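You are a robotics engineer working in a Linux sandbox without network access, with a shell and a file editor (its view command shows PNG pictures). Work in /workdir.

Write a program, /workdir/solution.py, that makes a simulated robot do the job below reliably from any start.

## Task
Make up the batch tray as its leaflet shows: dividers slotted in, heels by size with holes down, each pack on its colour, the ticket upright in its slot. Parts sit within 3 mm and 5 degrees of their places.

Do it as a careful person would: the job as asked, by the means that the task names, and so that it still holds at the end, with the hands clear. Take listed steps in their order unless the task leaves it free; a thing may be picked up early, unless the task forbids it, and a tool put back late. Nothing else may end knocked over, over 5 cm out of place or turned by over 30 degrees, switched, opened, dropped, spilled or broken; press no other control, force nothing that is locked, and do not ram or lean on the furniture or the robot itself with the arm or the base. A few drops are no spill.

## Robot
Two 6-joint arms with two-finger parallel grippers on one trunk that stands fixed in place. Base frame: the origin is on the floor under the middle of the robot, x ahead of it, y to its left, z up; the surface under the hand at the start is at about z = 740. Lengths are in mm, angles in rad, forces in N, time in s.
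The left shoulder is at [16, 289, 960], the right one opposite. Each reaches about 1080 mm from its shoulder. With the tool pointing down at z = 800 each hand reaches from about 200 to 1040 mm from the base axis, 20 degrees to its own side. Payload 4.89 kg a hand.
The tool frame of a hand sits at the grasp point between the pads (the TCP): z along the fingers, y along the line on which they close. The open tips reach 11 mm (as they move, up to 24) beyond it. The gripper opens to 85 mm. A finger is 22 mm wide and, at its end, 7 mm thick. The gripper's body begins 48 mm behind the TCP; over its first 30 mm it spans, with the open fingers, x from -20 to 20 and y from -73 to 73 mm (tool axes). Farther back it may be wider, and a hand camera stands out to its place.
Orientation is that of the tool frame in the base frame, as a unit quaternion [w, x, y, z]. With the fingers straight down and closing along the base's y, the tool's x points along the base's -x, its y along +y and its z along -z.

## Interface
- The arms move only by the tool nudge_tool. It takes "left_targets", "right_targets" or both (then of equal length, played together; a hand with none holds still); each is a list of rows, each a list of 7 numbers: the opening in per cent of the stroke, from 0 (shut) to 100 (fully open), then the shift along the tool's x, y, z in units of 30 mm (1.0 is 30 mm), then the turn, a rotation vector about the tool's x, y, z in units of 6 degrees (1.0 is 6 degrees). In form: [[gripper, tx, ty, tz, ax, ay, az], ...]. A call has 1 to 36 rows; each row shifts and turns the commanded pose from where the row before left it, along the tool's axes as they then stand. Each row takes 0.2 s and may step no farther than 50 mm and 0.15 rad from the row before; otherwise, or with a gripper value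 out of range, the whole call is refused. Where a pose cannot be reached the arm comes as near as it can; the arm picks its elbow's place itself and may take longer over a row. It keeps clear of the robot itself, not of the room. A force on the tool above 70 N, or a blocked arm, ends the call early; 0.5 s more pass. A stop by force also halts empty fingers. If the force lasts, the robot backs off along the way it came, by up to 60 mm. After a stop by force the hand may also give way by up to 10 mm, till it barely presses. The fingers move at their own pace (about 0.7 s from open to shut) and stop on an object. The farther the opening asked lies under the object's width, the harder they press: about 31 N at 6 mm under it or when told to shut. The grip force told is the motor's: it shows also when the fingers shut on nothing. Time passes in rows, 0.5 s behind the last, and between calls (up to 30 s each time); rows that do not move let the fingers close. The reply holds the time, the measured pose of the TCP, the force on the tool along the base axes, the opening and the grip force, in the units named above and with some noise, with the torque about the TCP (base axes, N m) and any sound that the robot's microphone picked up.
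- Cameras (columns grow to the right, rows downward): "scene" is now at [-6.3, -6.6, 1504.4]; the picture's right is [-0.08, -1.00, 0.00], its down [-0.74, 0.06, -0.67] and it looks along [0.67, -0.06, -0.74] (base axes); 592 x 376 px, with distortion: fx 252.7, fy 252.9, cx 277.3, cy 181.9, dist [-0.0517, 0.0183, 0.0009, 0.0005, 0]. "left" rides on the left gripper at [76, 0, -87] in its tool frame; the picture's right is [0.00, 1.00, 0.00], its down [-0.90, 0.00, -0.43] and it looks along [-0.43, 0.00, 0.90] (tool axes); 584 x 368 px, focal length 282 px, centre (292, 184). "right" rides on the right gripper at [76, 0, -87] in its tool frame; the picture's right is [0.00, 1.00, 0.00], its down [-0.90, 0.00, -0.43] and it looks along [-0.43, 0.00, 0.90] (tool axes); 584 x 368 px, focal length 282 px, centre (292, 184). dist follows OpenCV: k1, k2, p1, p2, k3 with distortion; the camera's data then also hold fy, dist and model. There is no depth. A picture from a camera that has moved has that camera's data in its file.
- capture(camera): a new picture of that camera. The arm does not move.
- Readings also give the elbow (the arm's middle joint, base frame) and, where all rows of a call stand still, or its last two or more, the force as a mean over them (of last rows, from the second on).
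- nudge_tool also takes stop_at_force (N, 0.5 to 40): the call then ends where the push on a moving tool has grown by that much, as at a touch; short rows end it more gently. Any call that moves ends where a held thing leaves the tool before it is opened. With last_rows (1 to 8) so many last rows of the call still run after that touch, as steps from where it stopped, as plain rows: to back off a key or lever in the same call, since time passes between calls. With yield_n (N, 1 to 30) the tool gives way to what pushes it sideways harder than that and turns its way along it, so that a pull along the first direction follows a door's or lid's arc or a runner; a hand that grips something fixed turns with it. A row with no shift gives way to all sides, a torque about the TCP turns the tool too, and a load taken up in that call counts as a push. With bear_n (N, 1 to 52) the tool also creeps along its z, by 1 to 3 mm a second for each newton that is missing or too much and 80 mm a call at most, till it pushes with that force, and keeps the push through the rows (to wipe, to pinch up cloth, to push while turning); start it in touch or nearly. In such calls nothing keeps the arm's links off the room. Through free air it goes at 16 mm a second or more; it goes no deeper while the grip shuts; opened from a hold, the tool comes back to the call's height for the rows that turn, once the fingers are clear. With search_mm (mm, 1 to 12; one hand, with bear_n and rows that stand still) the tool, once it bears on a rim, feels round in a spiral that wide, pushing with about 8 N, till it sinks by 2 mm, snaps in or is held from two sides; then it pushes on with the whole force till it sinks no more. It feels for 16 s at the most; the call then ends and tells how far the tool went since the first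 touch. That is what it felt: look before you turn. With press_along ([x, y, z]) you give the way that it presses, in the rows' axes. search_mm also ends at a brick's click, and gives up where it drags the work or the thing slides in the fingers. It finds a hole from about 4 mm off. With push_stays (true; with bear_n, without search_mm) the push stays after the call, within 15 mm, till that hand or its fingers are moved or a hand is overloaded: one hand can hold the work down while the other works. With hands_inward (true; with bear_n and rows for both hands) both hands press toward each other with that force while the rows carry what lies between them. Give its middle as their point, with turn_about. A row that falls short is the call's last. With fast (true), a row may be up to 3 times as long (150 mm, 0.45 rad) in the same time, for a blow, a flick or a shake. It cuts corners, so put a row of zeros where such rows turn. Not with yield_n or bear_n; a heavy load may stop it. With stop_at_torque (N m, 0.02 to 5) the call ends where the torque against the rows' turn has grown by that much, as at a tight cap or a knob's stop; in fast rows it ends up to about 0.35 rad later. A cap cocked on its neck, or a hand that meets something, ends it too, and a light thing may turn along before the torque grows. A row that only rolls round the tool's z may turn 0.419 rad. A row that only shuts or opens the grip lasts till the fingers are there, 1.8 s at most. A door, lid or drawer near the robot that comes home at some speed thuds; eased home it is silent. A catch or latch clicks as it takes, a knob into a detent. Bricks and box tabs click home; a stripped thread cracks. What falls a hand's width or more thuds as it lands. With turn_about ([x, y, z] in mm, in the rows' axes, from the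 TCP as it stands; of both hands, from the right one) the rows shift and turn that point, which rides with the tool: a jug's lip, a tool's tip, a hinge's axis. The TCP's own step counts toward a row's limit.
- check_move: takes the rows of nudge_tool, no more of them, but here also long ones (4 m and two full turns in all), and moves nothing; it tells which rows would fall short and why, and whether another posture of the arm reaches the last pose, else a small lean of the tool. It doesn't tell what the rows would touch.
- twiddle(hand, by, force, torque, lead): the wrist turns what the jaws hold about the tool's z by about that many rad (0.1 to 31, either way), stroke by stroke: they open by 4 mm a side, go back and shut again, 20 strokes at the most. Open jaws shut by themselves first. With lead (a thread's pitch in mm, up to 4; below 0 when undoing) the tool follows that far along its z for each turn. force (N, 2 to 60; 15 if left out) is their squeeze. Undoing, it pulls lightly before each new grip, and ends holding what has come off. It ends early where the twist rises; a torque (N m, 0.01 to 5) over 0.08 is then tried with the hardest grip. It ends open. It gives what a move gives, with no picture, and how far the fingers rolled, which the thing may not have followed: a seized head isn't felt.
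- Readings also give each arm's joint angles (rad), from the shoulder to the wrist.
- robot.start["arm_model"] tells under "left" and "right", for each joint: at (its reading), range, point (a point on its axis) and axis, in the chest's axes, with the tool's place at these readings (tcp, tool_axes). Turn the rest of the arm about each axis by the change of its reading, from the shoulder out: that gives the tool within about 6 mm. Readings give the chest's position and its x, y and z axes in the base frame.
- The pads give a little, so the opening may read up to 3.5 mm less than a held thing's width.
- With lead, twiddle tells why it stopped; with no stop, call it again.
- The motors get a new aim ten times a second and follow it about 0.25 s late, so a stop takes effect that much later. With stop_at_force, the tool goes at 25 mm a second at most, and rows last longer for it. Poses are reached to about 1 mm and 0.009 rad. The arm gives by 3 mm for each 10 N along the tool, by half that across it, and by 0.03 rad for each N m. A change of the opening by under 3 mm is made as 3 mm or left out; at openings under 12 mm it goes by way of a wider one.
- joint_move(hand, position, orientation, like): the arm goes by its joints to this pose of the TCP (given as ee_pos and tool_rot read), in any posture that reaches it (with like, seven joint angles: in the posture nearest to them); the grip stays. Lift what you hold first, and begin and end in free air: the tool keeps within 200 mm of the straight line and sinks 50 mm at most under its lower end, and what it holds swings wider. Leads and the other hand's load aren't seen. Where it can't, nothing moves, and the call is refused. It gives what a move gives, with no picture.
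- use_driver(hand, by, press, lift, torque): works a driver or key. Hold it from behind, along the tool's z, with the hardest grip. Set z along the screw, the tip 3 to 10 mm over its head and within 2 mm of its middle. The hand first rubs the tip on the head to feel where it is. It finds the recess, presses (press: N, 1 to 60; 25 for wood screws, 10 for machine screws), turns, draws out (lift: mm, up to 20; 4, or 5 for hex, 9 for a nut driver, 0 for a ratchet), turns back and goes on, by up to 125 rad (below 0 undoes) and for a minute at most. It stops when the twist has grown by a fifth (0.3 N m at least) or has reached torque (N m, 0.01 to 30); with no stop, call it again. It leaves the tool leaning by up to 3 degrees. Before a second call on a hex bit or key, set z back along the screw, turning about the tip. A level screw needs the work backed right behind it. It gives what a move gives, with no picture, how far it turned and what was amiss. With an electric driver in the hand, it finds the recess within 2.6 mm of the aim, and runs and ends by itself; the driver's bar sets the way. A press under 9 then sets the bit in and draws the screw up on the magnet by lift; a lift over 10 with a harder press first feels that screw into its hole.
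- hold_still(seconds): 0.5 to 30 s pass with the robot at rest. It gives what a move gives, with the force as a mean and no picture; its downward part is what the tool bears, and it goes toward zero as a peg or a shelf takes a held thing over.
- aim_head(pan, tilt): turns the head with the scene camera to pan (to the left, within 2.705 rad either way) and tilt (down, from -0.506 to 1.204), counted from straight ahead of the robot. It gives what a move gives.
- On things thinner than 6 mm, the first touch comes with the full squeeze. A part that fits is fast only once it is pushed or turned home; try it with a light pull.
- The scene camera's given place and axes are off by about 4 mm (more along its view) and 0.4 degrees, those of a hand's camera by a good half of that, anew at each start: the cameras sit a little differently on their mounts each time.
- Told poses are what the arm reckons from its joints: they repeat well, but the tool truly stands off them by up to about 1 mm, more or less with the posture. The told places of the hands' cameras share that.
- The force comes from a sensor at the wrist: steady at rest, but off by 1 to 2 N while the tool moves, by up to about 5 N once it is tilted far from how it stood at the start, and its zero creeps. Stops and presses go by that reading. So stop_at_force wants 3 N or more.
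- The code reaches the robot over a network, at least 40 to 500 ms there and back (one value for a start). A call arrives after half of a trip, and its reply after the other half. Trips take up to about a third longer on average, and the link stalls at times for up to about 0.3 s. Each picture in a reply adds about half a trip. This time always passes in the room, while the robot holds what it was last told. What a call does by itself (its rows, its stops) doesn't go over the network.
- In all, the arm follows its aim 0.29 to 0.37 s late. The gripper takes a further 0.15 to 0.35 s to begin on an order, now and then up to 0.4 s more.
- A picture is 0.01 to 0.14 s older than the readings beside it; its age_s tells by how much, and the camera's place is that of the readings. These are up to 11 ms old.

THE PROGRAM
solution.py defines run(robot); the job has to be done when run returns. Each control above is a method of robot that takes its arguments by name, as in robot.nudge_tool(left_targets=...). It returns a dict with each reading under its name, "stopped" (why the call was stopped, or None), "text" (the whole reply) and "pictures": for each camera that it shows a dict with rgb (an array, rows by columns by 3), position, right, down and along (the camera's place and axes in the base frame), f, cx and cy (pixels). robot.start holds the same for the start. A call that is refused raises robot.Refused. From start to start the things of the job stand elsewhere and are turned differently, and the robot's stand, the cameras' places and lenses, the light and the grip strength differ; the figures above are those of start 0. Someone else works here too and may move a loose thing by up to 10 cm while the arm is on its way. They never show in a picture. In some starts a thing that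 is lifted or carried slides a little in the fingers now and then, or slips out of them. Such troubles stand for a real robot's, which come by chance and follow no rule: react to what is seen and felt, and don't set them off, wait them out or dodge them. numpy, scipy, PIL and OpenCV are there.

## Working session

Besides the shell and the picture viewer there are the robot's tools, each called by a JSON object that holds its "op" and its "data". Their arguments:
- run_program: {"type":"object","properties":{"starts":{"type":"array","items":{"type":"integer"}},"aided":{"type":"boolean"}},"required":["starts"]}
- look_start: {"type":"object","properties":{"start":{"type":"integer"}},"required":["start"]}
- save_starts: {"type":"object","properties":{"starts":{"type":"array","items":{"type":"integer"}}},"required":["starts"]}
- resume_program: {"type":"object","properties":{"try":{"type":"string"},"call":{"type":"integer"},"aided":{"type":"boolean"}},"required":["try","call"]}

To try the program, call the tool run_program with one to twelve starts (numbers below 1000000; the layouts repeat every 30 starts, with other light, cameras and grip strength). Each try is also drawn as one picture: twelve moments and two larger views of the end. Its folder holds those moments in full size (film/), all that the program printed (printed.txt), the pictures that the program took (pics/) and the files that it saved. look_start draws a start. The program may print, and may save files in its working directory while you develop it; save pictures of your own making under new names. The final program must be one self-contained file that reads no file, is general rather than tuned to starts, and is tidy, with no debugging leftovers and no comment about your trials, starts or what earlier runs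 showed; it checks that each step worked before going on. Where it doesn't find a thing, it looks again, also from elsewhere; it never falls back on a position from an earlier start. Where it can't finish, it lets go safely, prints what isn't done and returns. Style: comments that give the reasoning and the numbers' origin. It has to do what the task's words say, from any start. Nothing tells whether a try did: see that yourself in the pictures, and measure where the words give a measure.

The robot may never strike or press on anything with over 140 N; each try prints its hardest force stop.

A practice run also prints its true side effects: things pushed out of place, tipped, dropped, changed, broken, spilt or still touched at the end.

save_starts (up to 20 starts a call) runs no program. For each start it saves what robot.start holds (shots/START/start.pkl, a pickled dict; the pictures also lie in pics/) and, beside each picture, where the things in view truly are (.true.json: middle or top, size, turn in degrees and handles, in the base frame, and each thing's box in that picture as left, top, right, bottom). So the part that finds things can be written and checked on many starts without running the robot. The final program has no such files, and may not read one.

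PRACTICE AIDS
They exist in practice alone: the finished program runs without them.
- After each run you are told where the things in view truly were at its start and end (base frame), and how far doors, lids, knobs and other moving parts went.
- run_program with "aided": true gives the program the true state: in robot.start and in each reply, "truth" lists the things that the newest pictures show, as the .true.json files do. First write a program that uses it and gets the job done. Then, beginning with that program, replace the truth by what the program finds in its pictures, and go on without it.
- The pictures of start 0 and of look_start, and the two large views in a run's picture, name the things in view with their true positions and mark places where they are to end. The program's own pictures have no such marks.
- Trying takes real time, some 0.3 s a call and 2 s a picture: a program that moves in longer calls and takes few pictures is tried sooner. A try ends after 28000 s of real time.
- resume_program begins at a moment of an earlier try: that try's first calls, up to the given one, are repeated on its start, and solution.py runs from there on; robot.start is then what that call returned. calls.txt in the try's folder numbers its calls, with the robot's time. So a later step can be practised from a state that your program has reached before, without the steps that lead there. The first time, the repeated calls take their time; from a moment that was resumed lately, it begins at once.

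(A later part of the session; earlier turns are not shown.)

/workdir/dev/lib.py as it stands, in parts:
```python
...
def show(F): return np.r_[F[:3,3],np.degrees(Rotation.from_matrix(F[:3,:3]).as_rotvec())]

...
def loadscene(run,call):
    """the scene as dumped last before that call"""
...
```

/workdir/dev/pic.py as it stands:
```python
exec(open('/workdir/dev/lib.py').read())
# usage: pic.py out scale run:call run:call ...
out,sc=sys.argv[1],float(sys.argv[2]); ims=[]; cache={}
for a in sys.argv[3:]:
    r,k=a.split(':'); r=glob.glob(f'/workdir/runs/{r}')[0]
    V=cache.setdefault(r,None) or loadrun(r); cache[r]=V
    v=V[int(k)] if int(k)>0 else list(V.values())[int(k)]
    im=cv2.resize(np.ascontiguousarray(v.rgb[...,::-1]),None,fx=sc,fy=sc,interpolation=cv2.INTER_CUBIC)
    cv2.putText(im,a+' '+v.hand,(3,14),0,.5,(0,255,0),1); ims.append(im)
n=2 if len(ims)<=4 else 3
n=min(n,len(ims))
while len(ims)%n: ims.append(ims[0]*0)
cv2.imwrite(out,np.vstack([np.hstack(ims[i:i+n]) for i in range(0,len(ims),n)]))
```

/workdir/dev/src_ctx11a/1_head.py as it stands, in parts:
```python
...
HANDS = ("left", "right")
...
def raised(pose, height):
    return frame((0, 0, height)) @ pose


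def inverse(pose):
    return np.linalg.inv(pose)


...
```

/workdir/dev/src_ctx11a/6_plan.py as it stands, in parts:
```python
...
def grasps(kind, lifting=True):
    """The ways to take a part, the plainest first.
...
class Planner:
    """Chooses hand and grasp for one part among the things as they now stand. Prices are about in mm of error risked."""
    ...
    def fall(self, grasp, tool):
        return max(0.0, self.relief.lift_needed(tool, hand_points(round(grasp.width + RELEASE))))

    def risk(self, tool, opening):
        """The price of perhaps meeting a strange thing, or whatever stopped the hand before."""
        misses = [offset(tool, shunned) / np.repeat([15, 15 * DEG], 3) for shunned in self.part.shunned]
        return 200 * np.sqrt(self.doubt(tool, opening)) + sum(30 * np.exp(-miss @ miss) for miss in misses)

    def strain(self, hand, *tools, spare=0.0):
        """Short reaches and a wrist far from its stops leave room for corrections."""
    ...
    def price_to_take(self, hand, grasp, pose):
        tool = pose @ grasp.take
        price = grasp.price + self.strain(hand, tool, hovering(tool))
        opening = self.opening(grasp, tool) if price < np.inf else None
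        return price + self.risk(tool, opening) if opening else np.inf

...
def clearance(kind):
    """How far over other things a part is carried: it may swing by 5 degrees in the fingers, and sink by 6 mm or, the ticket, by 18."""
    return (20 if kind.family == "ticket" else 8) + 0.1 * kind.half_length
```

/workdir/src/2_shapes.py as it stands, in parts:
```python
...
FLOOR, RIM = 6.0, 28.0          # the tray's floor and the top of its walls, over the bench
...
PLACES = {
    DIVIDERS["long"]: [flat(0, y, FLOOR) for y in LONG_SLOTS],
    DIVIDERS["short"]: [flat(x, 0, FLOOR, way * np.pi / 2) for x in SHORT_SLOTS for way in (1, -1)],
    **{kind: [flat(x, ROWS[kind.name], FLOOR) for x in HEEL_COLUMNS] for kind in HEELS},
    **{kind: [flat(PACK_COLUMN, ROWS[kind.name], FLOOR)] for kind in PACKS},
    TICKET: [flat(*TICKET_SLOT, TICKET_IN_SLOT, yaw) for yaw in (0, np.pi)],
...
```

{"op": "run_program", "data": {"starts": [1020,1021,1022,1023,1024,1025,1026,1027,1028,1029]}}

```text
start 1020: the program ran to its end; ended at 565 s after 273 calls; force stops 0; side effects: none; picture: runs/049_start1020/film.png
truly, at the start (base frame, mm): wooden batch tray middle [651.0, -49.0, 754.0], turned -91.0 degrees; small bare heel middle [510.0, -474.0, 748.0], turned -98.0 degrees; small bare heel middle [734.0, 363.0, 748.0], turned 123.0 degrees; banded pack of grey covers middle [558.0, -315.0, 751.0], turned -101.0 degrees; medium bare heel middle [517.0, 378.0, 749.0], turned 51.0 degrees; medium bare heel middle [597.0, -458.0, 749.0], turned 116.0 degrees; banded pack of white covers middle [850.0, -298.0, 751.0], turned -16.0 degrees; large bare heel middle [702.0, -458.0, 751.0], turned 8.0 degrees; large bare heel middle [601.0, 346.0, 751.0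], turned 88.0 degrees; banded pack of red covers middle [707.0, -313.0, 751.0], turned -106.0 degrees; long divider middle [691.0, 259.0, 757.0], turned -12.0 degrees; short divider middle [678.0, 201.0, 757.0], turned -12.0 degrees; long divider middle [684.0, 230.0, 757.0], turned -12.0 degrees; short divider middle [671.0, 172.0, 757.0], turned -12.0 degrees; yellow batch ticket middle [825.0, 22.0, 775.0], turned -95.0 degrees; divider rack middle [681.0, 216.0, 747.0], turned -102.0 degrees
truly, at the end (base frame, mm): wooden batch tray middle [649.0, -47.0, 754.0], turned -91.0 degrees; small bare heel middle [565.0, -9.0, 754.0], turned -91.0 degrees; small bare heel middle [566.0, 73.0, 754.0], turned -91.0 degrees; banded pack of grey covers middle [562.0, -128.0, 757.0], turned -90.0 degrees; medium bare heel middle [643.0, 72.0, 756.0], turned -92.0 degrees; medium bare heel middle [642.0, -11.0, 756.0], turned -91.0 degrees; banded pack of white covers middle [641.0, -130.0, 757.0], turned -92.0 degrees; large bare heel middle [719.0, -11.0, 757.0], turned -90.0 degrees; large bare heel middle [721.0, 72.0, 757.0], turned -90.0 degrees; banded pack of red covers middle [718.0, -131.0, 757.0], turned -91.0 degrees; long divider middle [681.0, -47.0, 757.0], turned -91.0 degrees; short divider middle [643.0, 31.0, 757.0], turned -1.0 degrees; long divider middle [603.0, -47.0, 757.0], turned -91.0 degrees; short divider middle [642.0, -51.0, 757.0], turned -1.0 degrees; yellow batch ticket middle [773.0, -130.0, 779.0], turned -90.0 degrees; address label middle [703.0, 485.0, 815.0], turned -90.0 degrees
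The tray is made up, and every part was seen in its place.

start 1021: the program ran to its end; ended at 737 s after 346 calls; force stops 0; side effects: none; picture: runs/049_start1021/film.png
truly, at the start (base frame, mm): wooden batch tray middle [707.0, -110.0, 754.0], turned -90.0 degrees; small bare heel middle [622.0, -439.0, 748.0], turned 100.0 degrees; small bare heel middle [901.0, 251.0, 748.0], turned 88.0 degrees; banded pack of grey covers middle [532.0, -361.0, 751.0], turned 65.0 degrees; medium bare heel middle [697.0, 421.0, 749.0], turned -81.0 degrees; medium bare heel middle [626.0, -524.0, 749.0], turned 30.0 degrees; banded pack of white covers middle [850.0, -395.0, 751.0], turned 134.0 degrees; large bare heel middle [812.0, -551.0, 751.0], turned 165.0 degrees; large bare heel middle [725.0, 297.0, 751.0], turned -90.0 degrees; banded pack of red covers middle [708.0, -384.0, 751.0], turned -82.0 degrees; long divider middle [681.0, 197.0, 757.0], turned -1.0 degrees; short divider middle [680.0, 137.0, 757.0], turned -1.0 degrees; long divider middle [680.0, 167.0, 757.0], turned -1.0 degrees; short divider middle [679.0, 107.0, 757.0], turned -1.0 degrees; yellow batch ticket middle [894.0, 49.0, 775.0], turned -84.0 degrees; divider rack middle [680.0, 152.0, 747.0], turned -91.0 degrees
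truly, at the end (base frame, mm): wooden batch tray middle [705.0, -106.0, 754.0], turned -90.0 degrees; small bare heel middle [621.0, -70.0, 754.0], turned -90.0 degrees; small bare heel middle [620.0, 12.0, 754.0], turned -90.0 degrees; banded pack of grey covers middle [620.0, -188.0, 757.0], turned -90.0 degrees; medium bare heel middle [698.0, -67.0, 756.0], turned -89.0 degrees; medium bare heel middle [698.0, 13.0, 756.0], turned -90.0 degrees; banded pack of white covers middle [698.0, -188.0, 757.0], turned -89.0 degrees; large bare heel middle [775.0, -67.0, 757.0], turned -90.0 degrees; large bare heel middle [776.0, 14.0, 757.0], turned -90.0 degrees; banded pack of red covers middle [776.0, -188.0, 757.0], turned -90.0 degrees; long divider middle [738.0, -105.0, 757.0], turned -90.0 degrees; short divider middle [698.0, -28.0, 757.0], turned 0.0 degrees; long divider middle [660.0, -106.0, 757.0], turned -90.0 degrees; short divider middle [699.0, -109.0, 757.0], turned 0.0 degrees; yellow batch ticket middle [831.0, -187.0, 779.0], turned -90.0 degrees; address label middle [753.0, 435.0, 815.0], turned -90.0 degrees
The long divider did not go in.
Trying again, as the part has left the fingers.
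The tray is made up, and every part was seen in its place.

start 1022: the program ran to its end; ended at 706 s after 279 calls; force stops 0; side effects: none; picture: runs/049_start1022/film.png
truly, at the start (base frame, mm): wooden batch tray middle [580.0, -2.0, 754.0], turned -94.0 degrees; small bare heel middle [637.0, -486.0, 748.0], turned 179.0 degrees; small bare heel middle [783.0, 368.0, 748.0], turned 154.0 degrees; banded pack of grey covers middle [508.0, -286.0, 751.0], turned -63.0 degrees; medium bare heel middle [454.0, 352.0, 749.0], turned 101.0 degrees; medium bare heel middle [628.0, -416.0, 749.0], turned -2.0 degrees; banded pack of white covers middle [785.0, -285.0, 751.0], turned -70.0 degrees; large bare heel middle [743.0, -417.0, 751.0], turned 40.0 degrees; large bare heel middle [549.0, 380.0, 751.0], turned -78.0 degrees; banded pack of red covers middle [625.0, -297.0, 751.0], turned -84.0 degrees; long divider middle [618.0, 300.0, 757.0], turned -2.0 degrees; short divider middle [617.0, 240.0, 757.0], turned -2.0 degrees; long divider middle [617.0, 270.0, 757.0], turned -2.0 degrees; short divider middle [616.0, 210.0, 757.0], turned -2.0 degrees; yellow batch ticket middle [766.0, 61.0, 775.0], turned -77.0 degrees; divider rack middle [617.0, 255.0, 747.0], turned -92.0 degrees
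truly, at the end (base frame, mm): wooden batch tray middle [579.0, -1.0, 754.0], turned -94.0 degrees; small bare heel middle [496.0, 40.0, 754.0], turned -93.0 degrees; small bare heel middle [501.0, 123.0, 754.0], turned -94.0 degrees; banded pack of grey covers middle [488.0, -78.0, 757.0], turned -94.0 degrees; medium bare heel middle [580.0, 117.0, 756.0], turned -95.0 degrees; medium bare heel middle [573.0, 37.0, 756.0], turned -96.0 degrees; banded pack of white covers middle [566.0, -84.0, 757.0], turned -94.0 degrees; large bare heel middle [652.0, 30.0, 757.0], turned -94.0 degrees; large bare heel middle [657.0, 112.0, 757.0], turned -95.0 degrees; banded pack of red covers middle [643.0, -88.0, 757.0], turned -94.0 degrees; long divider middle [611.0, -3.0, 757.0], turned -94.0 degrees; short divider middle [577.0, 77.0, 757.0], turned -4.0 degrees; long divider middle [533.0, 2.0, 757.0], turned -94.0 degrees; short divider middle [572.0, -5.0, 757.0], turned -4.0 degrees; yellow batch ticket middle [699.0, -91.0, 779.0], turned -94.0 degrees; address label middle [653.0, 535.0, 815.0], turned -90.0 degrees
Trying again, as the part has left the fingers.
The tray is made up, and every part was seen in its place.

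start 1023: the program ran to its end; ended at 684 s after 290 calls; force stops 0; side effects: none; picture: runs/049_start1023/film.png
truly, at the start (base frame, mm): wooden batch tray middle [632.0, 52.0, 754.0], turned -90.0 degrees; small bare heel middle [540.0, -433.0, 748.0], turned -35.0 degrees; small bare heel middle [830.0, 427.0, 748.0], turned 67.0 degrees; banded pack of grey covers middle [495.0, -282.0, 751.0], turned 114.0 degrees; medium bare heel middle [520.0, 455.0, 749.0], turned -133.0 degrees; medium bare heel middle [675.0, -427.0, 749.0], turned 66.0 degrees; banded pack of white covers middle [954.0, -183.0, 751.0], turned 70.0 degrees; large bare heel middle [849.0, -282.0, 751.0], turned -2.0 degrees; large bare heel middle [611.0, 480.0, 751.0], turned 83.0 degrees; banded pack of red covers middle [709.0, -253.0, 751.0], turned -82.0 degrees; long divider middle [631.0, 356.0, 757.0], turned -2.0 degrees; short divider middle [629.0, 296.0, 757.0], turned -2.0 degrees; long divider middle [630.0, 326.0, 757.0], turned -2.0 degrees; short divider middle [627.0, 266.0, 757.0], turned -2.0 degrees; yellow batch ticket middle [812.0, 141.0, 775.0], turned -84.0 degrees; divider rack middle [629.0, 311.0, 747.0], turned -92.0 degrees
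truly, at the end (base frame, mm): wooden batch tray middle [632.0, 53.0, 754.0], turned -90.0 degrees; small bare heel middle [546.0, 89.0, 754.0], turned -90.0 degrees; small bare heel middle [546.0, 171.0, 754.0], turned -90.0 degrees; banded pack of grey covers middle [547.0, -30.0, 757.0], turned -90.0 degrees; medium bare heel middle [624.0, 171.0, 756.0], turned -90.0 degrees; medium bare heel middle [625.0, 89.0, 756.0], turned -90.0 degrees; banded pack of white covers middle [625.0, -29.0, 757.0], turned -91.0 degrees; large bare heel middle [703.0, 89.0, 757.0], turned -92.0 degrees; large bare heel middle [702.0, 171.0, 757.0], turned -90.0 degrees; banded pack of red covers middle [702.0, -29.0, 757.0], turned -89.0 degrees; long divider middle [663.0, 53.0, 757.0], turned -90.0 degrees; short divider middle [624.0, 130.0, 757.0], turned 0.0 degrees; long divider middle [585.0, 53.0, 757.0], turned -90.0 degrees; short divider middle [625.0, 49.0, 757.0], turned 0.0 degrees; yellow batch ticket middle [757.0, -28.0, 779.0], turned -90.0 degrees; star nut middle [513.0, -650.0, 749.0], turned -90.0 degrees
Trying again, as the part has left the fingers.
The tray is made up, and every part was seen in its place.

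start 1024: the program ran to its end; ended at 779 s after 339 calls; force stops 0; side effects: none; picture: runs/049_start1024/film.png
truly, at the start (base frame, mm): wooden batch tray middle [657.0, -60.0, 754.0], turned -90.0 degrees; small bare heel middle [555.0, -516.0, 748.0], turned -100.0 degrees; small bare heel middle [849.0, 308.0, 748.0], turned -7.0 degrees; banded pack of grey covers middle [517.0, -400.0, 751.0], turned 105.0 degrees; medium bare heel middle [525.0, 355.0, 749.0], turned 112.0 degrees; medium bare heel middle [633.0, -514.0, 749.0], turned 130.0 degrees; banded pack of white covers middle [806.0, -289.0, 751.0], turned 15.0 degrees; large bare heel middle [743.0, -409.0, 751.0], turned 91.0 degrees; large bare heel middle [657.0, 343.0, 751.0], turned -134.0 degrees; banded pack of red covers middle [643.0, -321.0, 751.0], turned -65.0 degrees; long divider middle [683.0, 256.0, 757.0], turned 3.0 degrees; short divider middle [686.0, 196.0, 757.0], turned 3.0 degrees; long divider middle [685.0, 226.0, 757.0], turned 3.0 degrees; short divider middle [688.0, 166.0, 757.0], turned 3.0 degrees; yellow batch ticket middle [844.0, -52.0, 775.0], turned -59.0 degrees; feed plate middle [610.0, -610.0, 761.0], turned 0.0 degrees
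truly, at the end (base frame, mm): wooden batch tray middle [656.0, -59.0, 754.0], turned -90.0 degrees; small bare heel middle [571.0, -22.0, 754.0], turned -90.0 degrees; small bare heel middle [571.0, 61.0, 754.0], turned -90.0 degrees; banded pack of grey covers middle [571.0, -141.0, 757.0], turned -89.0 degrees; medium bare heel middle [649.0, 59.0, 756.0], turned -90.0 degrees; medium bare heel middle [649.0, -22.0, 756.0], turned -90.0 degrees; banded pack of white covers middle [649.0, -141.0, 757.0], turned -91.0 degrees; large bare heel middle [727.0, -21.0, 757.0], turned -90.0 degrees; large bare heel middle [726.0, 60.0, 757.0], turned -90.0 degrees; banded pack of red covers middle [728.0, -141.0, 757.0], turned -90.0 degrees; long divider middle [688.0, -59.0, 757.0], turned -90.0 degrees; short divider middle [648.0, 19.0, 757.0], turned 0.0 degrees; long divider middle [609.0, -59.0, 757.0], turned -90.0 degrees; short divider middle [649.0, -63.0, 757.0], turned 0.0 degrees; yellow batch ticket middle [782.0, -140.0, 779.0], turned 90.0 degrees; address label middle [703.0, 485.0, 815.0], turned -90.0 degrees
The short divider did not go in.
Trying again, as the fingers did not get hold of the large heel.
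The tray is made up, and every part was seen in its place.

start 1025: the program ran to its end; ended at 651 s after 297 calls; force stops 0; side effects: none; picture: runs/049_start1025/film.png
truly, at the start (base frame, mm): wooden batch tray middle [648.0, 52.0, 754.0], turned -89.0 degrees; small bare heel middle [544.0, -431.0, 748.0], turned 3.0 degrees; small bare heel middle [835.0, 435.0, 748.0], turned 142.0 degrees; banded pack of grey covers middle [642.0, -288.0, 751.0], turned -84.0 degrees; medium bare heel middle [519.0, 447.0, 749.0], turned 50.0 degrees; medium bare heel middle [640.0, -406.0, 749.0], turned 42.0 degrees; banded pack of white covers middle [771.0, -182.0, 751.0], turned 169.0 degrees; large bare heel middle [757.0, -351.0, 751.0], turned -59.0 degrees; large bare heel middle [659.0, 437.0, 751.0], turned -134.0 degrees; banded pack of red covers middle [877.0, -355.0, 751.0], turned -82.0 degrees; long divider middle [678.0, 350.0, 757.0], turned 5.0 degrees; short divider middle [684.0, 290.0, 757.0], turned 5.0 degrees; long divider middle [681.0, 320.0, 757.0], turned 5.0 degrees; short divider middle [687.0, 260.0, 757.0], turned 5.0 degrees; yellow batch ticket middle [846.0, 163.0, 775.0], turned -94.0 degrees; divider rack middle [682.0, 305.0, 747.0], turned -85.0 degrees
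truly, at the end (base frame, mm): wooden batch tray middle [648.0, 55.0, 754.0], turned -88.0 degrees; small bare heel middle [562.0, 89.0, 754.0], turned -88.0 degrees; small bare heel middle [560.0, 171.0, 754.0], turned -89.0 degrees; banded pack of grey covers middle [565.0, -30.0, 757.0], turned -88.0 degrees; medium bare heel middle [639.0, 174.0, 756.0], turned -87.0 degrees; medium bare heel middle [640.0, 92.0, 756.0], turned -88.0 degrees; banded pack of white covers middle [643.0, -28.0, 757.0], turned -90.0 degrees; large bare heel middle [719.0, 94.0, 757.0], turned -89.0 degrees; large bare heel middle [716.0, 177.0, 757.0], turned -88.0 degrees; banded pack of red covers middle [721.0, -25.0, 757.0], turned -88.0 degrees; long divider middle [680.0, 56.0, 757.0], turned -88.0 degrees; short divider middle [639.0, 132.0, 757.0], turned 2.0 degrees; long divider middle [603.0, 54.0, 757.0], turned -88.0 degrees; short divider middle [641.0, 51.0, 757.0], turned 2.0 degrees; yellow batch ticket middle [776.0, -24.0, 779.0], turned -88.0 degrees; star nut middle [513.0, -650.0, 749.0], turned -90.0 degrees
The long divider did not go in.
Trying again, as the fingers did not get hold of the large heel.
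The tray is made up, and every part was seen in its place.

start 1026: the program ran to its end; ended at 701 s after 315 calls; force stops 0; side effects: none; picture: runs/049_start1026/film.png
truly, at the start (base frame, mm): wooden batch tray middle [782.0, -2.0, 754.0], turned -86.0 degrees; small bare heel middle [654.0, -310.0, 748.0], turned -157.0 degrees; small bare heel middle [914.0, 420.0, 748.0], turned 156.0 degrees; banded pack of grey covers middle [729.0, -289.0, 751.0], turned 95.0 degrees; medium bare heel middle [701.0, 416.0, 749.0], turned 91.0 degrees; medium bare heel middle [684.0, -437.0, 749.0], turned 26.0 degrees; banded pack of white covers middle [956.0, -289.0, 751.0], turned 145.0 degrees; large bare heel middle [971.0, -418.0, 751.0], turned -55.0 degrees; large bare heel middle [814.0, 406.0, 751.0], turned -66.0 degrees; banded pack of red covers middle [830.0, -285.0, 751.0], turned -77.0 degrees; long divider middle [828.0, 306.0, 757.0], turned -1.0 degrees; short divider middle [827.0, 246.0, 757.0], turned -1.0 degrees; long divider middle [828.0, 276.0, 757.0], turned -1.0 degrees; short divider middle [826.0, 216.0, 757.0], turned -1.0 degrees; yellow batch ticket middle [975.0, 52.0, 775.0], turned -110.0 degrees; feed plate middle [760.0, -560.0, 761.0], turned 0.0 degrees
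truly, at the end (base frame, mm): wooden batch tray middle [780.0, -1.0, 754.0], turned -86.0 degrees; small bare heel middle [692.0, 29.0, 754.0], turned -86.0 degrees; small bare heel middle [686.0, 110.0, 754.0], turned -84.0 degrees; banded pack of grey covers middle [701.0, -90.0, 757.0], turned -85.0 degrees; medium bare heel middle [764.0, 117.0, 756.0], turned -86.0 degrees; medium bare heel middle [771.0, 35.0, 756.0], turned -86.0 degrees; banded pack of white covers middle [779.0, -83.0, 757.0], turned -86.0 degrees; large bare heel middle [848.0, 40.0, 757.0], turned -85.0 degrees; large bare heel middle [842.0, 122.0, 757.0], turned -84.0 degrees; banded pack of red covers middle [856.0, -77.0, 757.0], turned -86.0 degrees; long divider middle [811.0, 2.0, 757.0], turned -86.0 degrees; short divider middle [767.0, 76.0, 757.0], turned 4.0 degrees; long divider middle [734.0, -5.0, 757.0], turned -86.0 degrees; short divider middle [773.0, -6.0, 757.0], turned 4.0 degrees; yellow batch ticket middle [911.0, -74.0, 779.0], turned -86.0 degrees; star nut middle [663.0, -700.0, 749.0], turned -90.0 degrees
Trying again, as the part has left the fingers.
The tray is made up, and every part was seen in its place.

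start 1027: the program ran to its end; ended at 851 s after 367 calls; force stops 0; side effects: none; picture: runs/049_start1027/film.png
truly, at the start (base frame, mm): wooden batch tray middle [590.0, -23.0, 754.0], turned -89.0 degrees; small bare heel middle [522.0, -466.0, 748.0], turned -124.0 degrees; small bare heel middle [726.0, 365.0, 748.0], turned -138.0 degrees; banded pack of grey covers middle [697.0, -269.0, 751.0], turned -7.0 degrees; medium bare heel middle [526.0, 392.0, 749.0], turned 55.0 degrees; medium bare heel middle [655.0, -391.0, 749.0], turned 89.0 degrees; banded pack of white covers middle [839.0, -344.0, 751.0], turned -102.0 degrees; large bare heel middle [746.0, -414.0, 751.0], turned 96.0 degrees; large bare heel middle [632.0, 410.0, 751.0], turned -5.0 degrees; banded pack of red covers middle [538.0, -281.0, 751.0], turned -175.0 degrees; long divider middle [624.0, 294.0, 757.0], turned -3.0 degrees; short divider middle [620.0, 234.0, 757.0], turned -3.0 degrees; long divider middle [622.0, 264.0, 757.0], turned -3.0 degrees; short divider middle [619.0, 204.0, 757.0], turned -3.0 degrees; yellow batch ticket middle [767.0, 116.0, 775.0], turned -77.0 degrees; divider rack middle [621.0, 249.0, 747.0], turned -93.0 degrees
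truly, at the end (base frame, mm): wooden batch tray middle [588.0, -24.0, 754.0], turned -89.0 degrees; small bare heel middle [502.0, 11.0, 754.0], turned -88.0 degrees; small bare heel middle [500.0, 94.0, 754.0], turned -89.0 degrees; banded pack of grey covers middle [505.0, -109.0, 757.0], turned -88.0 degrees; medium bare heel middle [579.0, 95.0, 756.0], turned -89.0 degrees; medium bare heel middle [580.0, 13.0, 756.0], turned -88.0 degrees; banded pack of white covers middle [584.0, -104.0, 757.0], turned -90.0 degrees; large bare heel middle [655.0, 96.0, 757.0], turned -89.0 degrees; large bare heel middle [659.0, 15.0, 757.0], turned -90.0 degrees; banded pack of red covers middle [662.0, -103.0, 757.0], turned -89.0 degrees; long divider middle [620.0, -23.0, 757.0], turned -89.0 degrees; short divider middle [579.0, 54.0, 757.0], turned 1.0 degrees; long divider middle [542.0, -25.0, 757.0], turned -89.0 degrees; short divider middle [581.0, -28.0, 757.0], turned 1.0 degrees; yellow batch ticket middle [715.0, -103.0, 779.0], turned -89.0 degrees; address label middle [653.0, 535.0, 815.0], turned -90.0 degrees
Trying again, as the part has left the fingers.
Trying again, as the fingers did not get hold of the large heel.
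Trying again, as the fingers did not get hold of the white pack.
The tray is made up, and every part was seen in its place.

start 1028: the program ran to its end; ended at 786 s after 346 calls; force stops 0; side effects: none; picture: runs/049_start1028/film.png
truly, at the start (base frame, mm): wooden batch tray middle [743.0, 56.0, 754.0], turned -87.0 degrees; small bare heel middle [620.0, -400.0, 748.0], turned -51.0 degrees; small bare heel middle [1016.0, 476.0, 748.0], turned -95.0 degrees; banded pack of grey covers middle [630.0, -228.0, 751.0], turned 9.0 degrees; medium bare heel middle [619.0, 509.0, 749.0], turned -33.0 degrees; medium bare heel middle [726.0, -364.0, 749.0], turned -80.0 degrees; banded pack of white covers middle [877.0, -210.0, 751.0], turned -32.0 degrees; large bare heel middle [822.0, -375.0, 751.0], turned 76.0 degrees; large bare heel middle [780.0, 434.0, 751.0], turned -84.0 degrees; banded pack of red covers middle [751.0, -232.0, 751.0], turned -86.0 degrees; long divider middle [748.0, 352.0, 757.0], turned 1.0 degrees; short divider middle [750.0, 292.0, 757.0], turned 1.0 degrees; long divider middle [749.0, 322.0, 757.0], turned 1.0 degrees; short divider middle [751.0, 262.0, 757.0], turned 1.0 degrees; yellow batch ticket middle [928.0, 36.0, 775.0], turned -96.0 degrees; feed plate middle [710.0, -510.0, 761.0], turned 0.0 degrees
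truly, at the end (base frame, mm): wooden batch tray middle [743.0, 61.0, 754.0], turned -86.0 degrees; small bare heel middle [655.0, 92.0, 754.0], turned -86.0 degrees; small bare heel middle [650.0, 173.0, 754.0], turned -87.0 degrees; banded pack of grey covers middle [661.0, -26.0, 757.0], turned -86.0 degrees; medium bare heel middle [728.0, 179.0, 756.0], turned -86.0 degrees; medium bare heel middle [733.0, 97.0, 756.0], turned -88.0 degrees; banded pack of white covers middle [740.0, -22.0, 757.0], turned -87.0 degrees; large bare heel middle [810.0, 103.0, 757.0], turned -86.0 degrees; large bare heel middle [806.0, 183.0, 757.0], turned -89.0 degrees; banded pack of red covers middle [819.0, -17.0, 757.0], turned -87.0 degrees; long divider middle [774.0, 63.0, 757.0], turned -86.0 degrees; short divider middle [731.0, 138.0, 757.0], turned 4.0 degrees; long divider middle [696.0, 58.0, 757.0], turned -86.0 degrees; short divider middle [736.0, 56.0, 757.0], turned 4.0 degrees; yellow batch ticket middle [873.0, -13.0, 779.0], turned -86.0 degrees; star nut middle [613.0, -650.0, 749.0], turned -90.0 degrees
The long divider did not go in.
The long divider did not go in.
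The short divider did not go in.
The tray is made up, and every part was seen in its place.

start 1029: the program ran to its end; ended at 1363 s after 597 calls; force stops 0; side effects: none; picture: runs/049_start1029/film.png
truly, at the start (base frame, mm): wooden batch tray middle [757.0, 40.0, 754.0], turned -90.0 degrees; small bare heel middle [664.0, -380.0, 748.0], turned -4.0 degrees; small bare heel middle [905.0, 465.0, 748.0], turned -172.0 degrees; banded pack of grey covers middle [582.0, 93.0, 751.0], turned -88.0 degrees; medium bare heel middle [663.0, 529.0, 749.0], turned 180.0 degrees; medium bare heel middle [856.0, -337.0, 749.0], turned 87.0 degrees; banded pack of white covers middle [988.0, -287.0, 751.0], turned -166.0 degrees; large bare heel middle [783.0, -339.0, 751.0], turned 101.0 degrees; large bare heel middle [670.0, 353.0, 751.0], turned -6.0 degrees; banded pack of red covers middle [786.0, -214.0, 751.0], turned 7.0 degrees; long divider middle [880.0, 353.0, 757.0], turned -6.0 degrees; short divider middle [874.0, 293.0, 757.0], turned -6.0 degrees; long divider middle [877.0, 323.0, 757.0], turned -6.0 degrees; short divider middle [871.0, 264.0, 757.0], turned -6.0 degrees; yellow batch ticket middle [954.0, 37.0, 775.0], turned -92.0 degrees; divider rack middle [876.0, 308.0, 747.0], turned -96.0 degrees
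truly, at the end (base frame, mm): wooden batch tray middle [757.0, 43.0, 754.0], turned -90.0 degrees; small bare heel middle [671.0, 80.0, 754.0], turned -90.0 degrees; small bare heel middle [672.0, 162.0, 754.0], turned -90.0 degrees; banded pack of grey covers middle [582.0, 93.0, 751.0], turned -88.0 degrees; medium bare heel middle [751.0, 162.0, 756.0], turned -90.0 degrees; medium bare heel middle [749.0, 82.0, 756.0], turned -90.0 degrees; banded pack of white covers middle [988.0, -287.0, 751.0], turned -166.0 degrees; large bare heel middle [828.0, 79.0, 757.0], turned -89.0 degrees; large bare heel middle [827.0, 162.0, 757.0], turned -89.0 degrees; banded pack of red covers middle [781.0, -218.0, 751.0], turned -8.0 degrees; long divider middle [789.0, 43.0, 757.0], turned -90.0 degrees; short divider middle [750.0, 121.0, 757.0], turned 0.0 degrees; long divider middle [711.0, 43.0, 757.0], turned -90.0 degrees; short divider middle [750.0, 40.0, 757.0], turned 0.0 degrees; yellow batch ticket middle [954.0, 37.0, 775.0], turned -92.0 degrees; star nut middle [613.0, -650.0, 749.0], turned -90.0 degrees
The long divider did not go in.
Trying again, as the part has left the fingers.
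Stopped, as the red pack would not go into its place. Not done: red pack, white pack, grey pack, ticket.
```

```bash
cd /workdir && awk '/^red pack t=/{n++} n>=1&&n<=3' runs/049_start1029/log.txt | cut -c1-170 | head -50; grep -A1 '^red pack t=' runs/049_start1029/log.txt | grep -v '^--' | cut -c1-75 | paste - - | sed -n 4,9p; sed -n '/^class Planner/,/^class CardPlanner/p' src/6_plan.py | sed -n 1,175p
```

```text
red pack t=826.5 at [ 784.91 -214.17  740.      0.      0.      6.7 ] off [175.54 -42.77  -6.     0.     0.    96.65]
  make room [0. 0. 0. 0. 0. 0.]
  #334 picture right
  look 0.85 [ 1.27 -0.36 -0.19] 
  grip 35.9 of 38.0 opening 56 [0.3, 0.0, 1.1]
  slide: [0.2, 0.5, 1.1]
  #343 picture right
  look 0.8 [-0.49 -0.3  -0.19] 
red pack t=850.5 at [ 784.45 -214.53  740.      0.      0.      6.52] off [175.9  -43.22  -6.     0.     0.    96.46]
  make room [ 0. -0.  0.  0.  0. -0.]
  #345 picture right
  look 0.79 [ 0.54  0.   -0.16] 
  grip 35.9 of 38.0 opening 56 [-0.1, 0.4, 1.0]
  slide: [0.5, 0.3, 1.5]
  #354 picture right
  look 0.81 [-0.35 -0.08  0.02] 
red pack t=872.1 at [ 784.12 -214.64  740.      0.      0.      6.54] off [176.01 -43.56  -6.     0.     0.    96.48]
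  make room [-0.  0.  0.  0.  0.  0.]
  #356 picture right
  look 0.84 [ 0.46 -0.07 -0.52] 
  grip 35.9 of 38.0 opening 56 [-0.1, -0.6, 3.3]
  slide: [0.3, 0.2, 2.8]
  #365 picture right
  look 0.84 [-0.1  -0.02 -0.34] 
red pack t=894.2 at [ 784.02 -214.67  740.      0.      0.      6.2 ] off [	  make room [ 0.  0.  0.  0.  0. -0.]
red pack t=915.9 at [ 783.89 -214.74  740.      0.      0.      5.92] off [	  make room [-0.  0.  0.  0.  0. -0.]
red pack t=937.7 at [ 783.99 -215.02  740.      0.      0.      5.43] off [	  make room [-0.  0.  0.  0.  0. -0.]
red pack t=959.7 at [ 783.12 -215.83  740.      0.      0.      4.74] off [	  make room [-0.  0.  0.  0.  0. -0.]
red pack t=981.9 at [ 782.89 -216.02  740.      0.      0.      3.6 ] off [	  make room [-0.  0.  0.  0.  0.  0.]
red pack t=1004.3 at [ 782.87 -216.14  740.      0.      0.      2.95] off 	  make room [0. 0. 0. 0. 0. 0.]
class Planner:
    """Chooses hand and grasp for one part among the things as they now stand. Prices are about in mm of error risked."""

    def __init__(self, scene, part):
        self.scene, self.part, self.kind = scene, part, part.kind
        self.relief = scene.relief(without=part)

    def fits(self, tool, opening):
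        return self.relief.lift_needed(tool, hand_points(round(opening))) <= 0.5

    def opening(self, grasp, tool):
        """The widest opening, up to 6 mm a side more than needed, from which the fingers shut on the part alone."""
        widths = [grasp.width + 1] + [min(STROKE, grasp.width + 2 * (grasp.gap + spare)) for spare in (0, 2, 4, 6)]
        free = list(itertools.takewhile(lambda width: self.fits(tool, width), widths))[1:]
        return min(free[::-1], key=lambda width: self.doubt(tool, width), default=None)

    def doubt(self, tool, opening):
        return self.scene.surroundings.doubt(tool, hand_points(round(opening))[::2])

    def fall(self, grasp, tool):
        return max(0.0, self.relief.lift_needed(tool, hand_points(round(grasp.width + RELEASE))))

    def risk(self, tool, opening):
        """The price of perhaps meeting a strange thing, or whatever stopped the hand before."""
        misses = [offset(tool, shunned) / np.repeat([15, 15 * DEG], 3) for shunned in self.part.shunned]
        return 200 * np.sqrt(self.doubt(tool, opening)) + sum(30 * np.exp(-miss @ miss) for miss in misses)

    def strain(self, hand, *tools, spare=0.0):
        """Short reaches and a wrist far from its stops leave room for corrections."""
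        price = 0.0
        for tool in tools:
            if tool[2, 2] > -np.cos(MOST_SLANT) or not (posture := Posture(hand, tool)).possible(spare):
                return np.inf
            # The wrist's housing stands out by some 70 mm, and has to stay over the tray.
            if posture.knuckle[2] < BENCH + RIM + 77 and self.scene.surroundings.inland(posture.knuckle) > -70:
                return np.inf
            price = max(price, posture.stretch / 300 + abs(posture.roll) / 2)
        return price

    def price_to_take(self, hand, grasp, pose):
        tool = pose @ grasp.take
        price = grasp.price + self.strain(hand, tool, hovering(tool))
        opening = self.opening(grasp, tool) if price < np.inf else None
        return price + self.risk(tool, opening) if opening else np.inf

    def price_to_put(self, hand, grasp, goal):
        tool = goal @ grasp.hold
        # In the tray the goal is still to be corrected by sight and touch, and is reached from over the rim.
        price = (self.strain(hand, tool, raised(tool, RIM + clearance(self.kind)), spare=4)
                 if self.scene.over_tray(goal) else self.strain(hand, tool, hovering(tool)))
        if price < np.inf:
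            fall = self.fall(grasp, tool)
            most = MOST_FALL if self.kind.family in ("heel", "pack") else 0.5
            price += fall + self.risk(tool, grasp.width) if fall <= most else np.inf
        return price

    def onward(self, hand, grasp, goals, paid=0.0, limit=np.inf):
        """The cheapest of goals, a list of (price, pose), for a hand that holds the part; None if none is under limit."""
        best = None
        for price, goal in by_price(goals):
            if paid + price >= limit:
                break
            price += paid + self.price_to_put(hand, grasp, goal)
            if price < limit:
                best, limit = Plan(price, hand, grasp, goal), price
        return best

    def cheapest(self, choices, goals_for):
        """The cheapest plan with one of those grasps and one of the goals that go with it, or None."""
        best, limit = None, np.inf
        for grasp, hand in itertools.product(choices, HANDS):
            if grasp.price < limit and (paid := self.price_to_take(hand, grasp, self.part.pose)) < limit:
                best = self.onward(hand, grasp, goals_for(grasp), paid, limit) or best
                limit = best.price if best else limit
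        return best

    def move(self, goals):
        """The cheapest way for one hand to take the part to one of goals, or None."""
        return self.cheapest(grasps(self.kind), lambda grasp: goals)

    def righting(self):
        """For a heel that has turned over: a move that stands it on an edge, from where it settles on its underside.

        It would balance at 72 degrees. From holes up, the hand has to lean by 55 degrees one way and then
        the other; where there is no room for that, the heel is first laid in the open as it is.
        """
        kind, choices = self.kind, all_round_grasps(self.kind)
        places = [place for place in self.scene.resting_places(self.part) if not self.scene.over_tray(place)]
        leaning = [grasp for grasp in choices
                   if grasp.hold[2, 2] < np.cos(62 * DEG) and (holes_up(kind) @ grasp.hold)[2, 2] < -np.cos(MOST_SLANT)]
        in_the_open = [(20 + min(self.price_to_take(hand, grasp, pose) for grasp in leaning for hand in HANDS), pose)
                       for pose in (place @ holes_up(kind) for place in places)]

        def goals_for(grasp):
            stances = [(price, tipped(kind, grasp, angle * DEG)) for price, angle in ((0, 45), (4, 54), (10, 61))]
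            return in_the_open + [(price, place @ stance) for price, stance in stances for place in places]

        return self.cheapest(choices, goals_for)

    def stopovers(self, goals):
        """The resting places from which one hand can go on to one of goals, with the price of that."""
        ways = (self.onward(hand, grasp, goals) for grasp, hand in itertools.product(grasps(self.kind), HANDS))
        ways = list(itertools.islice(filter(None, ways), 16))
        places = [(min((way.price + self.price_to_take(way.hand, way.grasp, place) for way in ways), default=np.inf), place)
                  for place in self.scene.resting_places(self.part)]
        return [place for place in places if place[0] < np.inf]

    def relay(self, goals):
        """For a divider on its side: one hand takes it by its edges, and the other from that one by its faces.

        A quarter turn would lay one hand on the bench. So each hand turns by an eighth, to its own side.
        """
        side, best, limit = np.sign(self.part.pose[2, 1]), None, np.inf
        for hand, yaw in itertools.product(HANDS, (0, -25, 25)):
            way_round = 0 if side == SIDE[hand] else 180
            station = (flat(*RELAY_POINT, (way_round + yaw) * DEG) @ frame(turn=(side * np.pi / 4, 0, 0))
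                       @ inverse(self.kind.middle))
            seconds = [self.onward(OTHER[hand], grasp, goals, grasp.price + self.strain(
                OTHER[hand], station @ grasp.hold, hovering(station @ grasp.hold))) for grasp in grasps(self.kind)]
            seconds = by_price(filter(None, seconds))
            for grasp in edge_grasps(self.kind, side):
                second = next((plan for plan in seconds
                               if abs(plan.grasp.hold[0, 3] - grasp.hold[0, 3]) >= RELAY_GAP), None)
                if second and grasp.price + second.price < limit:
                    price = (second.price + abs(yaw) / 10 + self.strain(hand, station @ grasp.hold)
                             + self.price_to_take(hand, grasp, self.part.pose))
                    if price < limit:
                        best, limit = Relay(price, hand, grasp, station, second), price
        return best

    def holds(self):
        """The ways to get hold of the part without lifting it, as (price, hand, grasp).

        The finger tips' rubber holds a heel better than the wood under it does. A pack has to be gripped.
        """
        pose = self.part.pose
        if self.kind.family == "pack":
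            found = [(self.price_to_take(hand, grasp, pose), hand, grasp)
                     for grasp, hand in itertools.product(grasps(self.kind, lifting=False), HANDS)]
        else:
            found = [(press.price + self.strain(hand, tool, hovering(tool), spare=4) + self.risk(tool, press.width), hand, press)
                     for press, hand in itertools.product(presses(self.kind, pose), HANDS)
                     if self.fits(tool := pose @ press.hold, press.width)]
        return by_price(hold for hold in found if hold[0] < np.inf)

    def slide(self, goal):
        """The cheapest way to slide the part to goal, or None."""
        return next((Plan(price, hand, grasp, goal) for price, hand, grasp in self.holds
                     if self.strain(hand, goal @ grasp.hold, spare=4) < np.inf
                     and self.fits(goal @ grasp.hold, grasp.width + RELEASE)), None)

    def make_room(self):
        """For a part that the fingers cannot get round: the shortest slide to where they can, or None."""
        kind, pose = self.kind, self.part.pose
        x, y, _ = (pose @ kind.middle)[:3, 3]
        lying = flat(x, y, BENCH + FLOOR * self.scene.over_tray(pose), yaw_of(pose))

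        def sunk(shift, turn):
            """How much of it would be in other things, if it lay level there."""
            return np.mean(self.relief.depths(apply(frame(shift) @ lying @ flat(0, 0, 0, turn), kind.body)) > 1)

        shifts = [(x, y, 0) for x, y in itertools.product(range(-60, 61, 4), repeat=2)]
        turns = np.array((0, 22, -22, 45, -45) if is_level(pose) else (0,)) * DEG
        moves = by_price((np.hypot(*shift[:2]) + abs(turn) / DEG / 2, np.array(shift), turn)
                         for shift, turn in itertools.product(shifts, turns))
        plain, fallback = [grasp for grasp in grasps(kind) if grasp.price < 17 and grasp.hold[2, 2] < -0.98], None
        for _, shift, turn in moves:
            if sunk(shift, turn) or max(sunk(t * shift, t * turn) for t in (0.25, 0.5, 0.75)) > sunk(0 * shift, 0) + 0.03:
                continue
            end = frame(shift) @ lying @ flat(0, 0, 0, turn)
            goal = end @ inverse(lying) @ pose
            if self.scene.surroundings.inland(end[:3, 3]) > 30 and any(
                    self.price_to_take(hand, grasp, end) < 30 for grasp in plain for hand in HANDS):
                if plan := self.slide(goal):
```

```bash
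cd /workdir && sed -n 1,16p runs/049_start1029/log.txt | cut -c1-150; cat > /tmp/t49.py <<'E'
exec(open('/workdir/dev/lib.py').read())
s,part,m=loadscene('runs/049_start1029',333)
for p in s.parts: print(p.kind,None if p.pose is None else show(inverse(s.tray)@p.pose)[[0,1,2,5]].round(1))
pl=Planner(s,part); goal=s.tray@PLACES[part.kind][0]
for g in grasps(part.kind)[:4]:
    for h in HANDS:
        t=goal@g.hold; print(h,round(g.price,1),pl.strain(h,t,raised(t,RIM+clearance(part.kind)),spare=4),pl.fall(g,t),pl.risk(t,g.width),pl.price_to_take(h,g,part.pose))
E
python3 /tmp/t49.py; sed -n '/def resting_places/,$p' src/5_scene.py
```

```text
  #2 picture left
  #3 picture right
  #5 picture left
  #6 picture right
  #8 picture left
  #9 picture right
  #12 picture right
  #14 picture right
  #16 picture right
  #19 picture left
  #21 picture left
  #23 picture left
tray [750.41  39.54 740.     0.     0.   -89.97] {'left': array([ 0.39,  1.32,  5.51,  0.  , -0.  ,  0.  ]), 'right': array([-2.  , -1.62, -4.97,  0. 
  #26 picture left
  #27 picture right
  #29 picture left
long divider [ 0.  39.4  6.   0. ]
short divider [-77.5   0.    6.   90. ]
long divider [  0.  -38.9   6.    0. ]
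short divider [ 3.6 -0.   6.  90. ]
large heel [-118.2   77.7    6.     1.2]
medium heel [-118.9    1.2    6.     0.4]
small heel [-118.9  -78.1    6.     0.3]
large heel [-36.   78.3   6.    1.3]
medium heel [-38.3  -0.4   6.   -0.2]
small heel [-36.6 -78.2   6.   -0. ]
red pack [257.5  35.2   0.   96.6]
white pack [ 82.   92.9  28.6 163.5]
grey pack [ -49.4 -167.     0.     1.9]
ticket [  6.8 204.3   7.7  -1.7]
left 0.0 3.2443739187598135 41.25006384348103 0.0 inf
right 0.0 3.4654176096187745 41.25006384348103 0.0 2.1938878874311962
left 0.0 3.6314441403577202 41.25006384348103 0.0 inf
right 0.0 3.1639906318754933 41.25006384348103 0.0 inf
left 2.3 3.2040743022672387 42.59248960714763 0.0 inf
right 2.3 3.5349286581998682 42.59248960714763 0.0 4.384564227300637
left 2.3 inf 42.59248960714763 0.0 inf
right 2.3 3.399730556706545 42.59248960714763 0.0 4.671308902569319
    def resting_places(self, part):
        """Level spots with room all round, on the bench or on the tray's floor, where a part can wait."""
        if part.kind is TICKET:
            return []
        relief, outline = self.relief(without=part), grown(part.kind.outline, 5.0)
        ring = along(np.r_[outline, outline[:1]], 3.0)[0]
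        room = at_height(np.r_[ring, ring / 2], 0)
        columns = HEEL_COLUMNS + (0, 45, PACK_COLUMN, 119) + tuple(way * x for x in range(220, 420, 45) for way in (1, -1))
        places = []
        for x, y, yaw in itertools.product(columns, (-78, 0, 78, 195), np.arange(0, 360, 45) * DEG):
            pose = self.tray @ flat(x, y, 0, yaw)
            points = apply(pose, room)
            ground = relief.depths(points)
            if (np.ptp(ground) < 0.5 and ground.max() < FLOOR + 0.5 and self.surroundings.inland(points).min() > 10
                    and not self.surroundings.doubt(pose, room)):
                places.append(raised(pose, ground.max()))
        return places

    # ---- finding parts in pictures

    def best_sighting(self, part, views, poses, **options):
        """The best fit from those starting poses that is no other part and no drawing on a leaflet."""
        kind = part.kind
        taken = [(other.pose @ other.kind.middle)[:3, 3] for other in self.known(without=part)]
        siblings = [other for other in HEELS + PACKS if other.family == kind.family and other is not kind]
        relief = self.relief(without=part)
        screen = relief if options.get("spread") in (TUMBLED, ON_EDGE) else None
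        options = {"least": 0.5, **options}
        fits = [fit(views, kind.model(pose).among(screen), pose, **options) for pose in poses]
        for score, pose in by_score(fits):
            middle = (pose @ kind.middle)[:3, 3]
            if (score > 0 and all(np.linalg.norm(middle - point) > 9 for point in taken)
                    and all(np.linalg.norm((middle - point)[:2]) > 10 for point in part.ruled_out)
                    and np.mean(relief.depths(apply(pose, kind.body)) > 4) < 0.6
                    and (kind.model(pose) is not TICKET.upright or stands_yellow(views, pose))
                    and not (self.surroundings and self.surroundings.doubt(pose, kind.body) > 0.6)
                    and all(fit(views, other.model(pose).among(screen), pose, **options)[0] < score for other in siblings)):
                return score, pose
        return 0.0, None

    def sighting(self, part, views, poses, **options):
        """A divider's long edges fit anywhere along it and any way round, so its ends and notches get a second round."""
        kind = part.kind
        score, pose = self.best_sighting(part, views, poses, **options)
        if not (score and kind.family == "divider"):
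            return score, pose
        turns = [(0, 0, 0), (0, 0, np.pi)] + [(np.pi, 0, 0), (0, np.pi, 0)] * (kind.model(pose) is not kind.upright)
        poses = [pose @ kind.middle @ frame((x, 0, 0), turn) @ inverse(kind.middle) for x in range(-60, 61, 5) for turn in turns]
        return self.best_sighting(part, views, poses, **options)

    def find_upright(self, part, sweep):
        """Look for a part that stands on the bench or in its holder as at first, or on the tray's floor."""
        kind, views = part.kind, sweep.views
        if kind is TICKET:
            spots = [spot for spot in yellow_spots(views, [kind.rest + 32]) if sweep.covers(spot)]
            # It is the same on both faces, so half a turn covers all ways for it to stand.
            edges = sweep.likeliest(kind.upright, frame((0, 0, BENCH + kind.rest)), np.arange(-180, 0, 6) * DEG, count=60)
            poses = [pose for pose in edges if any(distance(pose, frame(spot)) < 45 for spot in spots)]
            poses += [flat(x, y, BENCH + kind.rest, yaw * DEG) for x, y, _ in spots for yaw in range(-165, 0, 30)]
            poses.append(self.tray @ PLACES[TICKET][0])
            score, pose = self.best_sighting(part, views, poses, spread=STANDING, reaches=(12, 8, 5, 3, 2, 1))
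            return score, kind.straightened(pose) if score else None
        yaws, poses = np.arange(0, 2 * np.pi, YAW_STEP[kind.family]), []
        for z in {0, kind.rest, FLOOR}:
            poses += [pose for pose in sweep.likeliest(kind.upright, frame((0, 0, BENCH + z)), yaws, count=14)
                      if z in ((FLOOR,) if self.over_tray(pose) else (0, kind.rest))]
        return self.sighting(part, views, poses)

    def find_tumbled(self, part, sweep):
        """Look for a part that has fallen, and may lie aslant on other things."""
        kind, views, relief = part.kind, sweep.views, self.relief(without=part)

        def possible(pose):
            """It can neither be sunk in other things nor float over them."""
            depths = relief.depths(apply(pose, kind.body))
            return np.mean(depths > 7) < 0.3 and depths.max() > -9

        def swept(turns, model=None):
            poses, yaws = [], np.arange(0, 2 * np.pi, YAW_STEP[kind.family])
            for turn, height in itertools.product(turns, range(1, int(RIM) + 1, 9)):
                stance = turn @ inverse(kind.middle)
                stance = raised(stance, BENCH + height - apply(stance, kind.body)[:, 2].min())
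                likely = sweep.likeliest(model or kind.model(turn), stance, yaws, count=20, most_points=45)
                poses += itertools.islice(filter(possible, likely), 4)
            return poses

        def best_of(poses, spread):
            # One picture, or one long edge, can be matched by a piece of wall. The ticket has its colour to tell it.
            return self.sighting(part, views, poses, spread=spread, reaches=(6, 4, 3, 2, 1, 1),
                                 least=0.7 if kind.family == "divider" else 0.5, times=1 if kind is TICKET else 2)

        def rolled(*rolls):     # a divider is too long to slope much along its length
            return [pitched(pitch * DEG) @ frame(turn=(roll * DEG, 0, 0)) for pitch in (0, -3, 3, -6, 6, -10, 10) for roll in rolls]

        def tilted(*tilts):     # some 25 degrees apart
            return [frame(turn=tilt * DEG * np.array([np.cos(way), np.sin(way), 0])) for tilt in tilts
                    for way in np.linspace(0, 2 * np.pi, 1 if tilt == 0 else 16 if 35 < tilt < 140 else 8, endpoint=False)]

        if kind is TICKET:
            poses = yellow_cards(views, [spot for spot in yellow_spots(views, range(2, 60, 7)) if sweep.covers(spot)])
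            # Flat on the bench it can be burnt out to white by a glare, but there its outline is plain.
            poses += [card @ TICKET_ON_CARD
                      for card in sweep.likeliest(CARD.upright, frame((0, 0, BENCH)), np.arange(0, 180, 8) * DEG, count=8)]
            score, pose = best_of(list(filter(possible, poses)), TUMBLED)
            return score, top_up(views, pose) if score else None
        if kind.family == "divider":
            return by_score([best_of(swept(rolled(0)), ON_EDGE),
                             best_of(swept(rolled(90, -90, 50, -50, 130, -130)), TUMBLED)])[0]
        found = [best_of(swept(tilted(0, 15, 30, 48)), TUMBLED)]
        if kind.all_round and found[0][0] < CERTAIN:
            found.append(best_of(swept(tilted(22, 36, 51, 66, 84, 104, 126, 148, 171), kind.all_round), TUMBLED))
        return by_score(found)[0]
```

```bash
cd /workdir && awk '/divider t=/{exit} {print}' runs/049_start1029/log.txt | sed 's/array//g; s/  */ /g' | awk '/picture/{printf "%s%s ",$1,substr($3,1,1); next} {print}' | cut -c1-330; python3 dev/pic.py /tmp/a.png 0.85 049_start1029:3 049_start1029:6 049_start1029:12 049_start1029:14 049_start1029:16 049_start1029:21
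```

```text
#2l #3r #5l #6r #8l #9r #12r #14r #16r #19l #21l #23l tray [750.41 39.54 740. 0. 0. -89.97] {'left': ([ 0.39, 1.32, 5.51, 0. , -0. , 0. ]), 'right': ([-2. , -1.62, -4.97, 0. , -0. , 0. ])} [0.67 0.78 0.56 0.96 0.94 0.98]
#26l #27r #29l #30r #32l #33r #36r #38r #40r #43l #45l #47l tray [750.49 39.63 740. 0. 0. -89.93] {'left': ([ 0.64, 1.4 , 5.55, 0. , -0. , 0. ]), 'right': ([-1.96, -1.8 , -5.04, -0. , -0. , 0. ])} [0.64 0.71 0.55 0.91 0.97 0.97]
#50l #51r #53l #54r #56l #57r #60r #62r #64r #67l #69l #71l tray [750.31 39.54 740. 0. 0. -90. ] {'left': ([ 0.43, 1.24, 5.66, 0. , -0. , 0. ]), 'right': ([-1.66, -1.33, -5.11, 0. , -0. , 0. ])} [0.68 0.79 0.65 0.93 0.95 0.97]
rack 0.7365826607040341 [875.64 308.25 746. 0. 0. -5.68]
 large heel 0.88 [670.37 353.16 -5.54]
 medium heel 0.99 [ 662.77 528.65 -179.82]
 small heel 0.99 [ 905.28 465.12 -172.13]
 large heel 0.7 [ 782.05 -339.41 101.61]
 medium heel 0.78 [ 855.68 -338.12 87.12]
 small heel 0.68 [ 664.69 -381.02 -0.29]
 red pack 0.67 [ 786.85 -214.81 6.36]
 white pack 0.46 [ 990.17 -289.01 -165.42]
 grey pack 0.73 [582.46 92.38 -88.1 ]
 ticket 0.71 [954.44 37.02 -91.82]
#74r #76r #78r  upright large heel 0.91 [ 782.79 -338.78 740. 0. 0. 101.72]
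 found 
#80r #82r #84r  upright small heel 0.84 [ 664.97 -380.32 740. 0. 0. -4.09]
 found 
#86r #88r #90r  upright red pack 0.71 [ 784.91 -214.17 740. 0. 0. 6.7 ]
 tumbled 0.69 [ 784.73 -214.36 740.88 -0.48 -0.72 6.79]
 found 
#92r #94r #96r  upright white pack 0.28 [1024.91 -314.14 740. -0. -0. -149.55]
 tumbled 0.59 [ 988.65 -288.82 742.33 2.28 -11.46 -165.13]
#99l #100r #102l #103r #105l #106r  upright white pack 0.3 [823.48 -53.08 746. -0. -0. -90.78]
 tumbled 0.62 [ 737.94 -159.09 768.67 -47.28 -5.77 -12.52]
#109r #111r #113r  upright white pack 0.3 [865.35 -28.52 746. -0. -0. -95.14]
 tumbled 0.71 [843.25 -42.48 768.59 36.9 37.64 83.09]
 found 
#116l #118l #120l  upright grey pack 0.97 [582.34 92.59 740. 0. 0. -88.08]
 found 
#122l #124l #126l  upright ticket 0.88 [953.78 36.76 747.69 -0. -0. -91.69]
 found 
edge 462.3210483210483 0.25511875511875515 0.13850834126380246 [461.9 0.11 740. 0. 0. -14.66]
```

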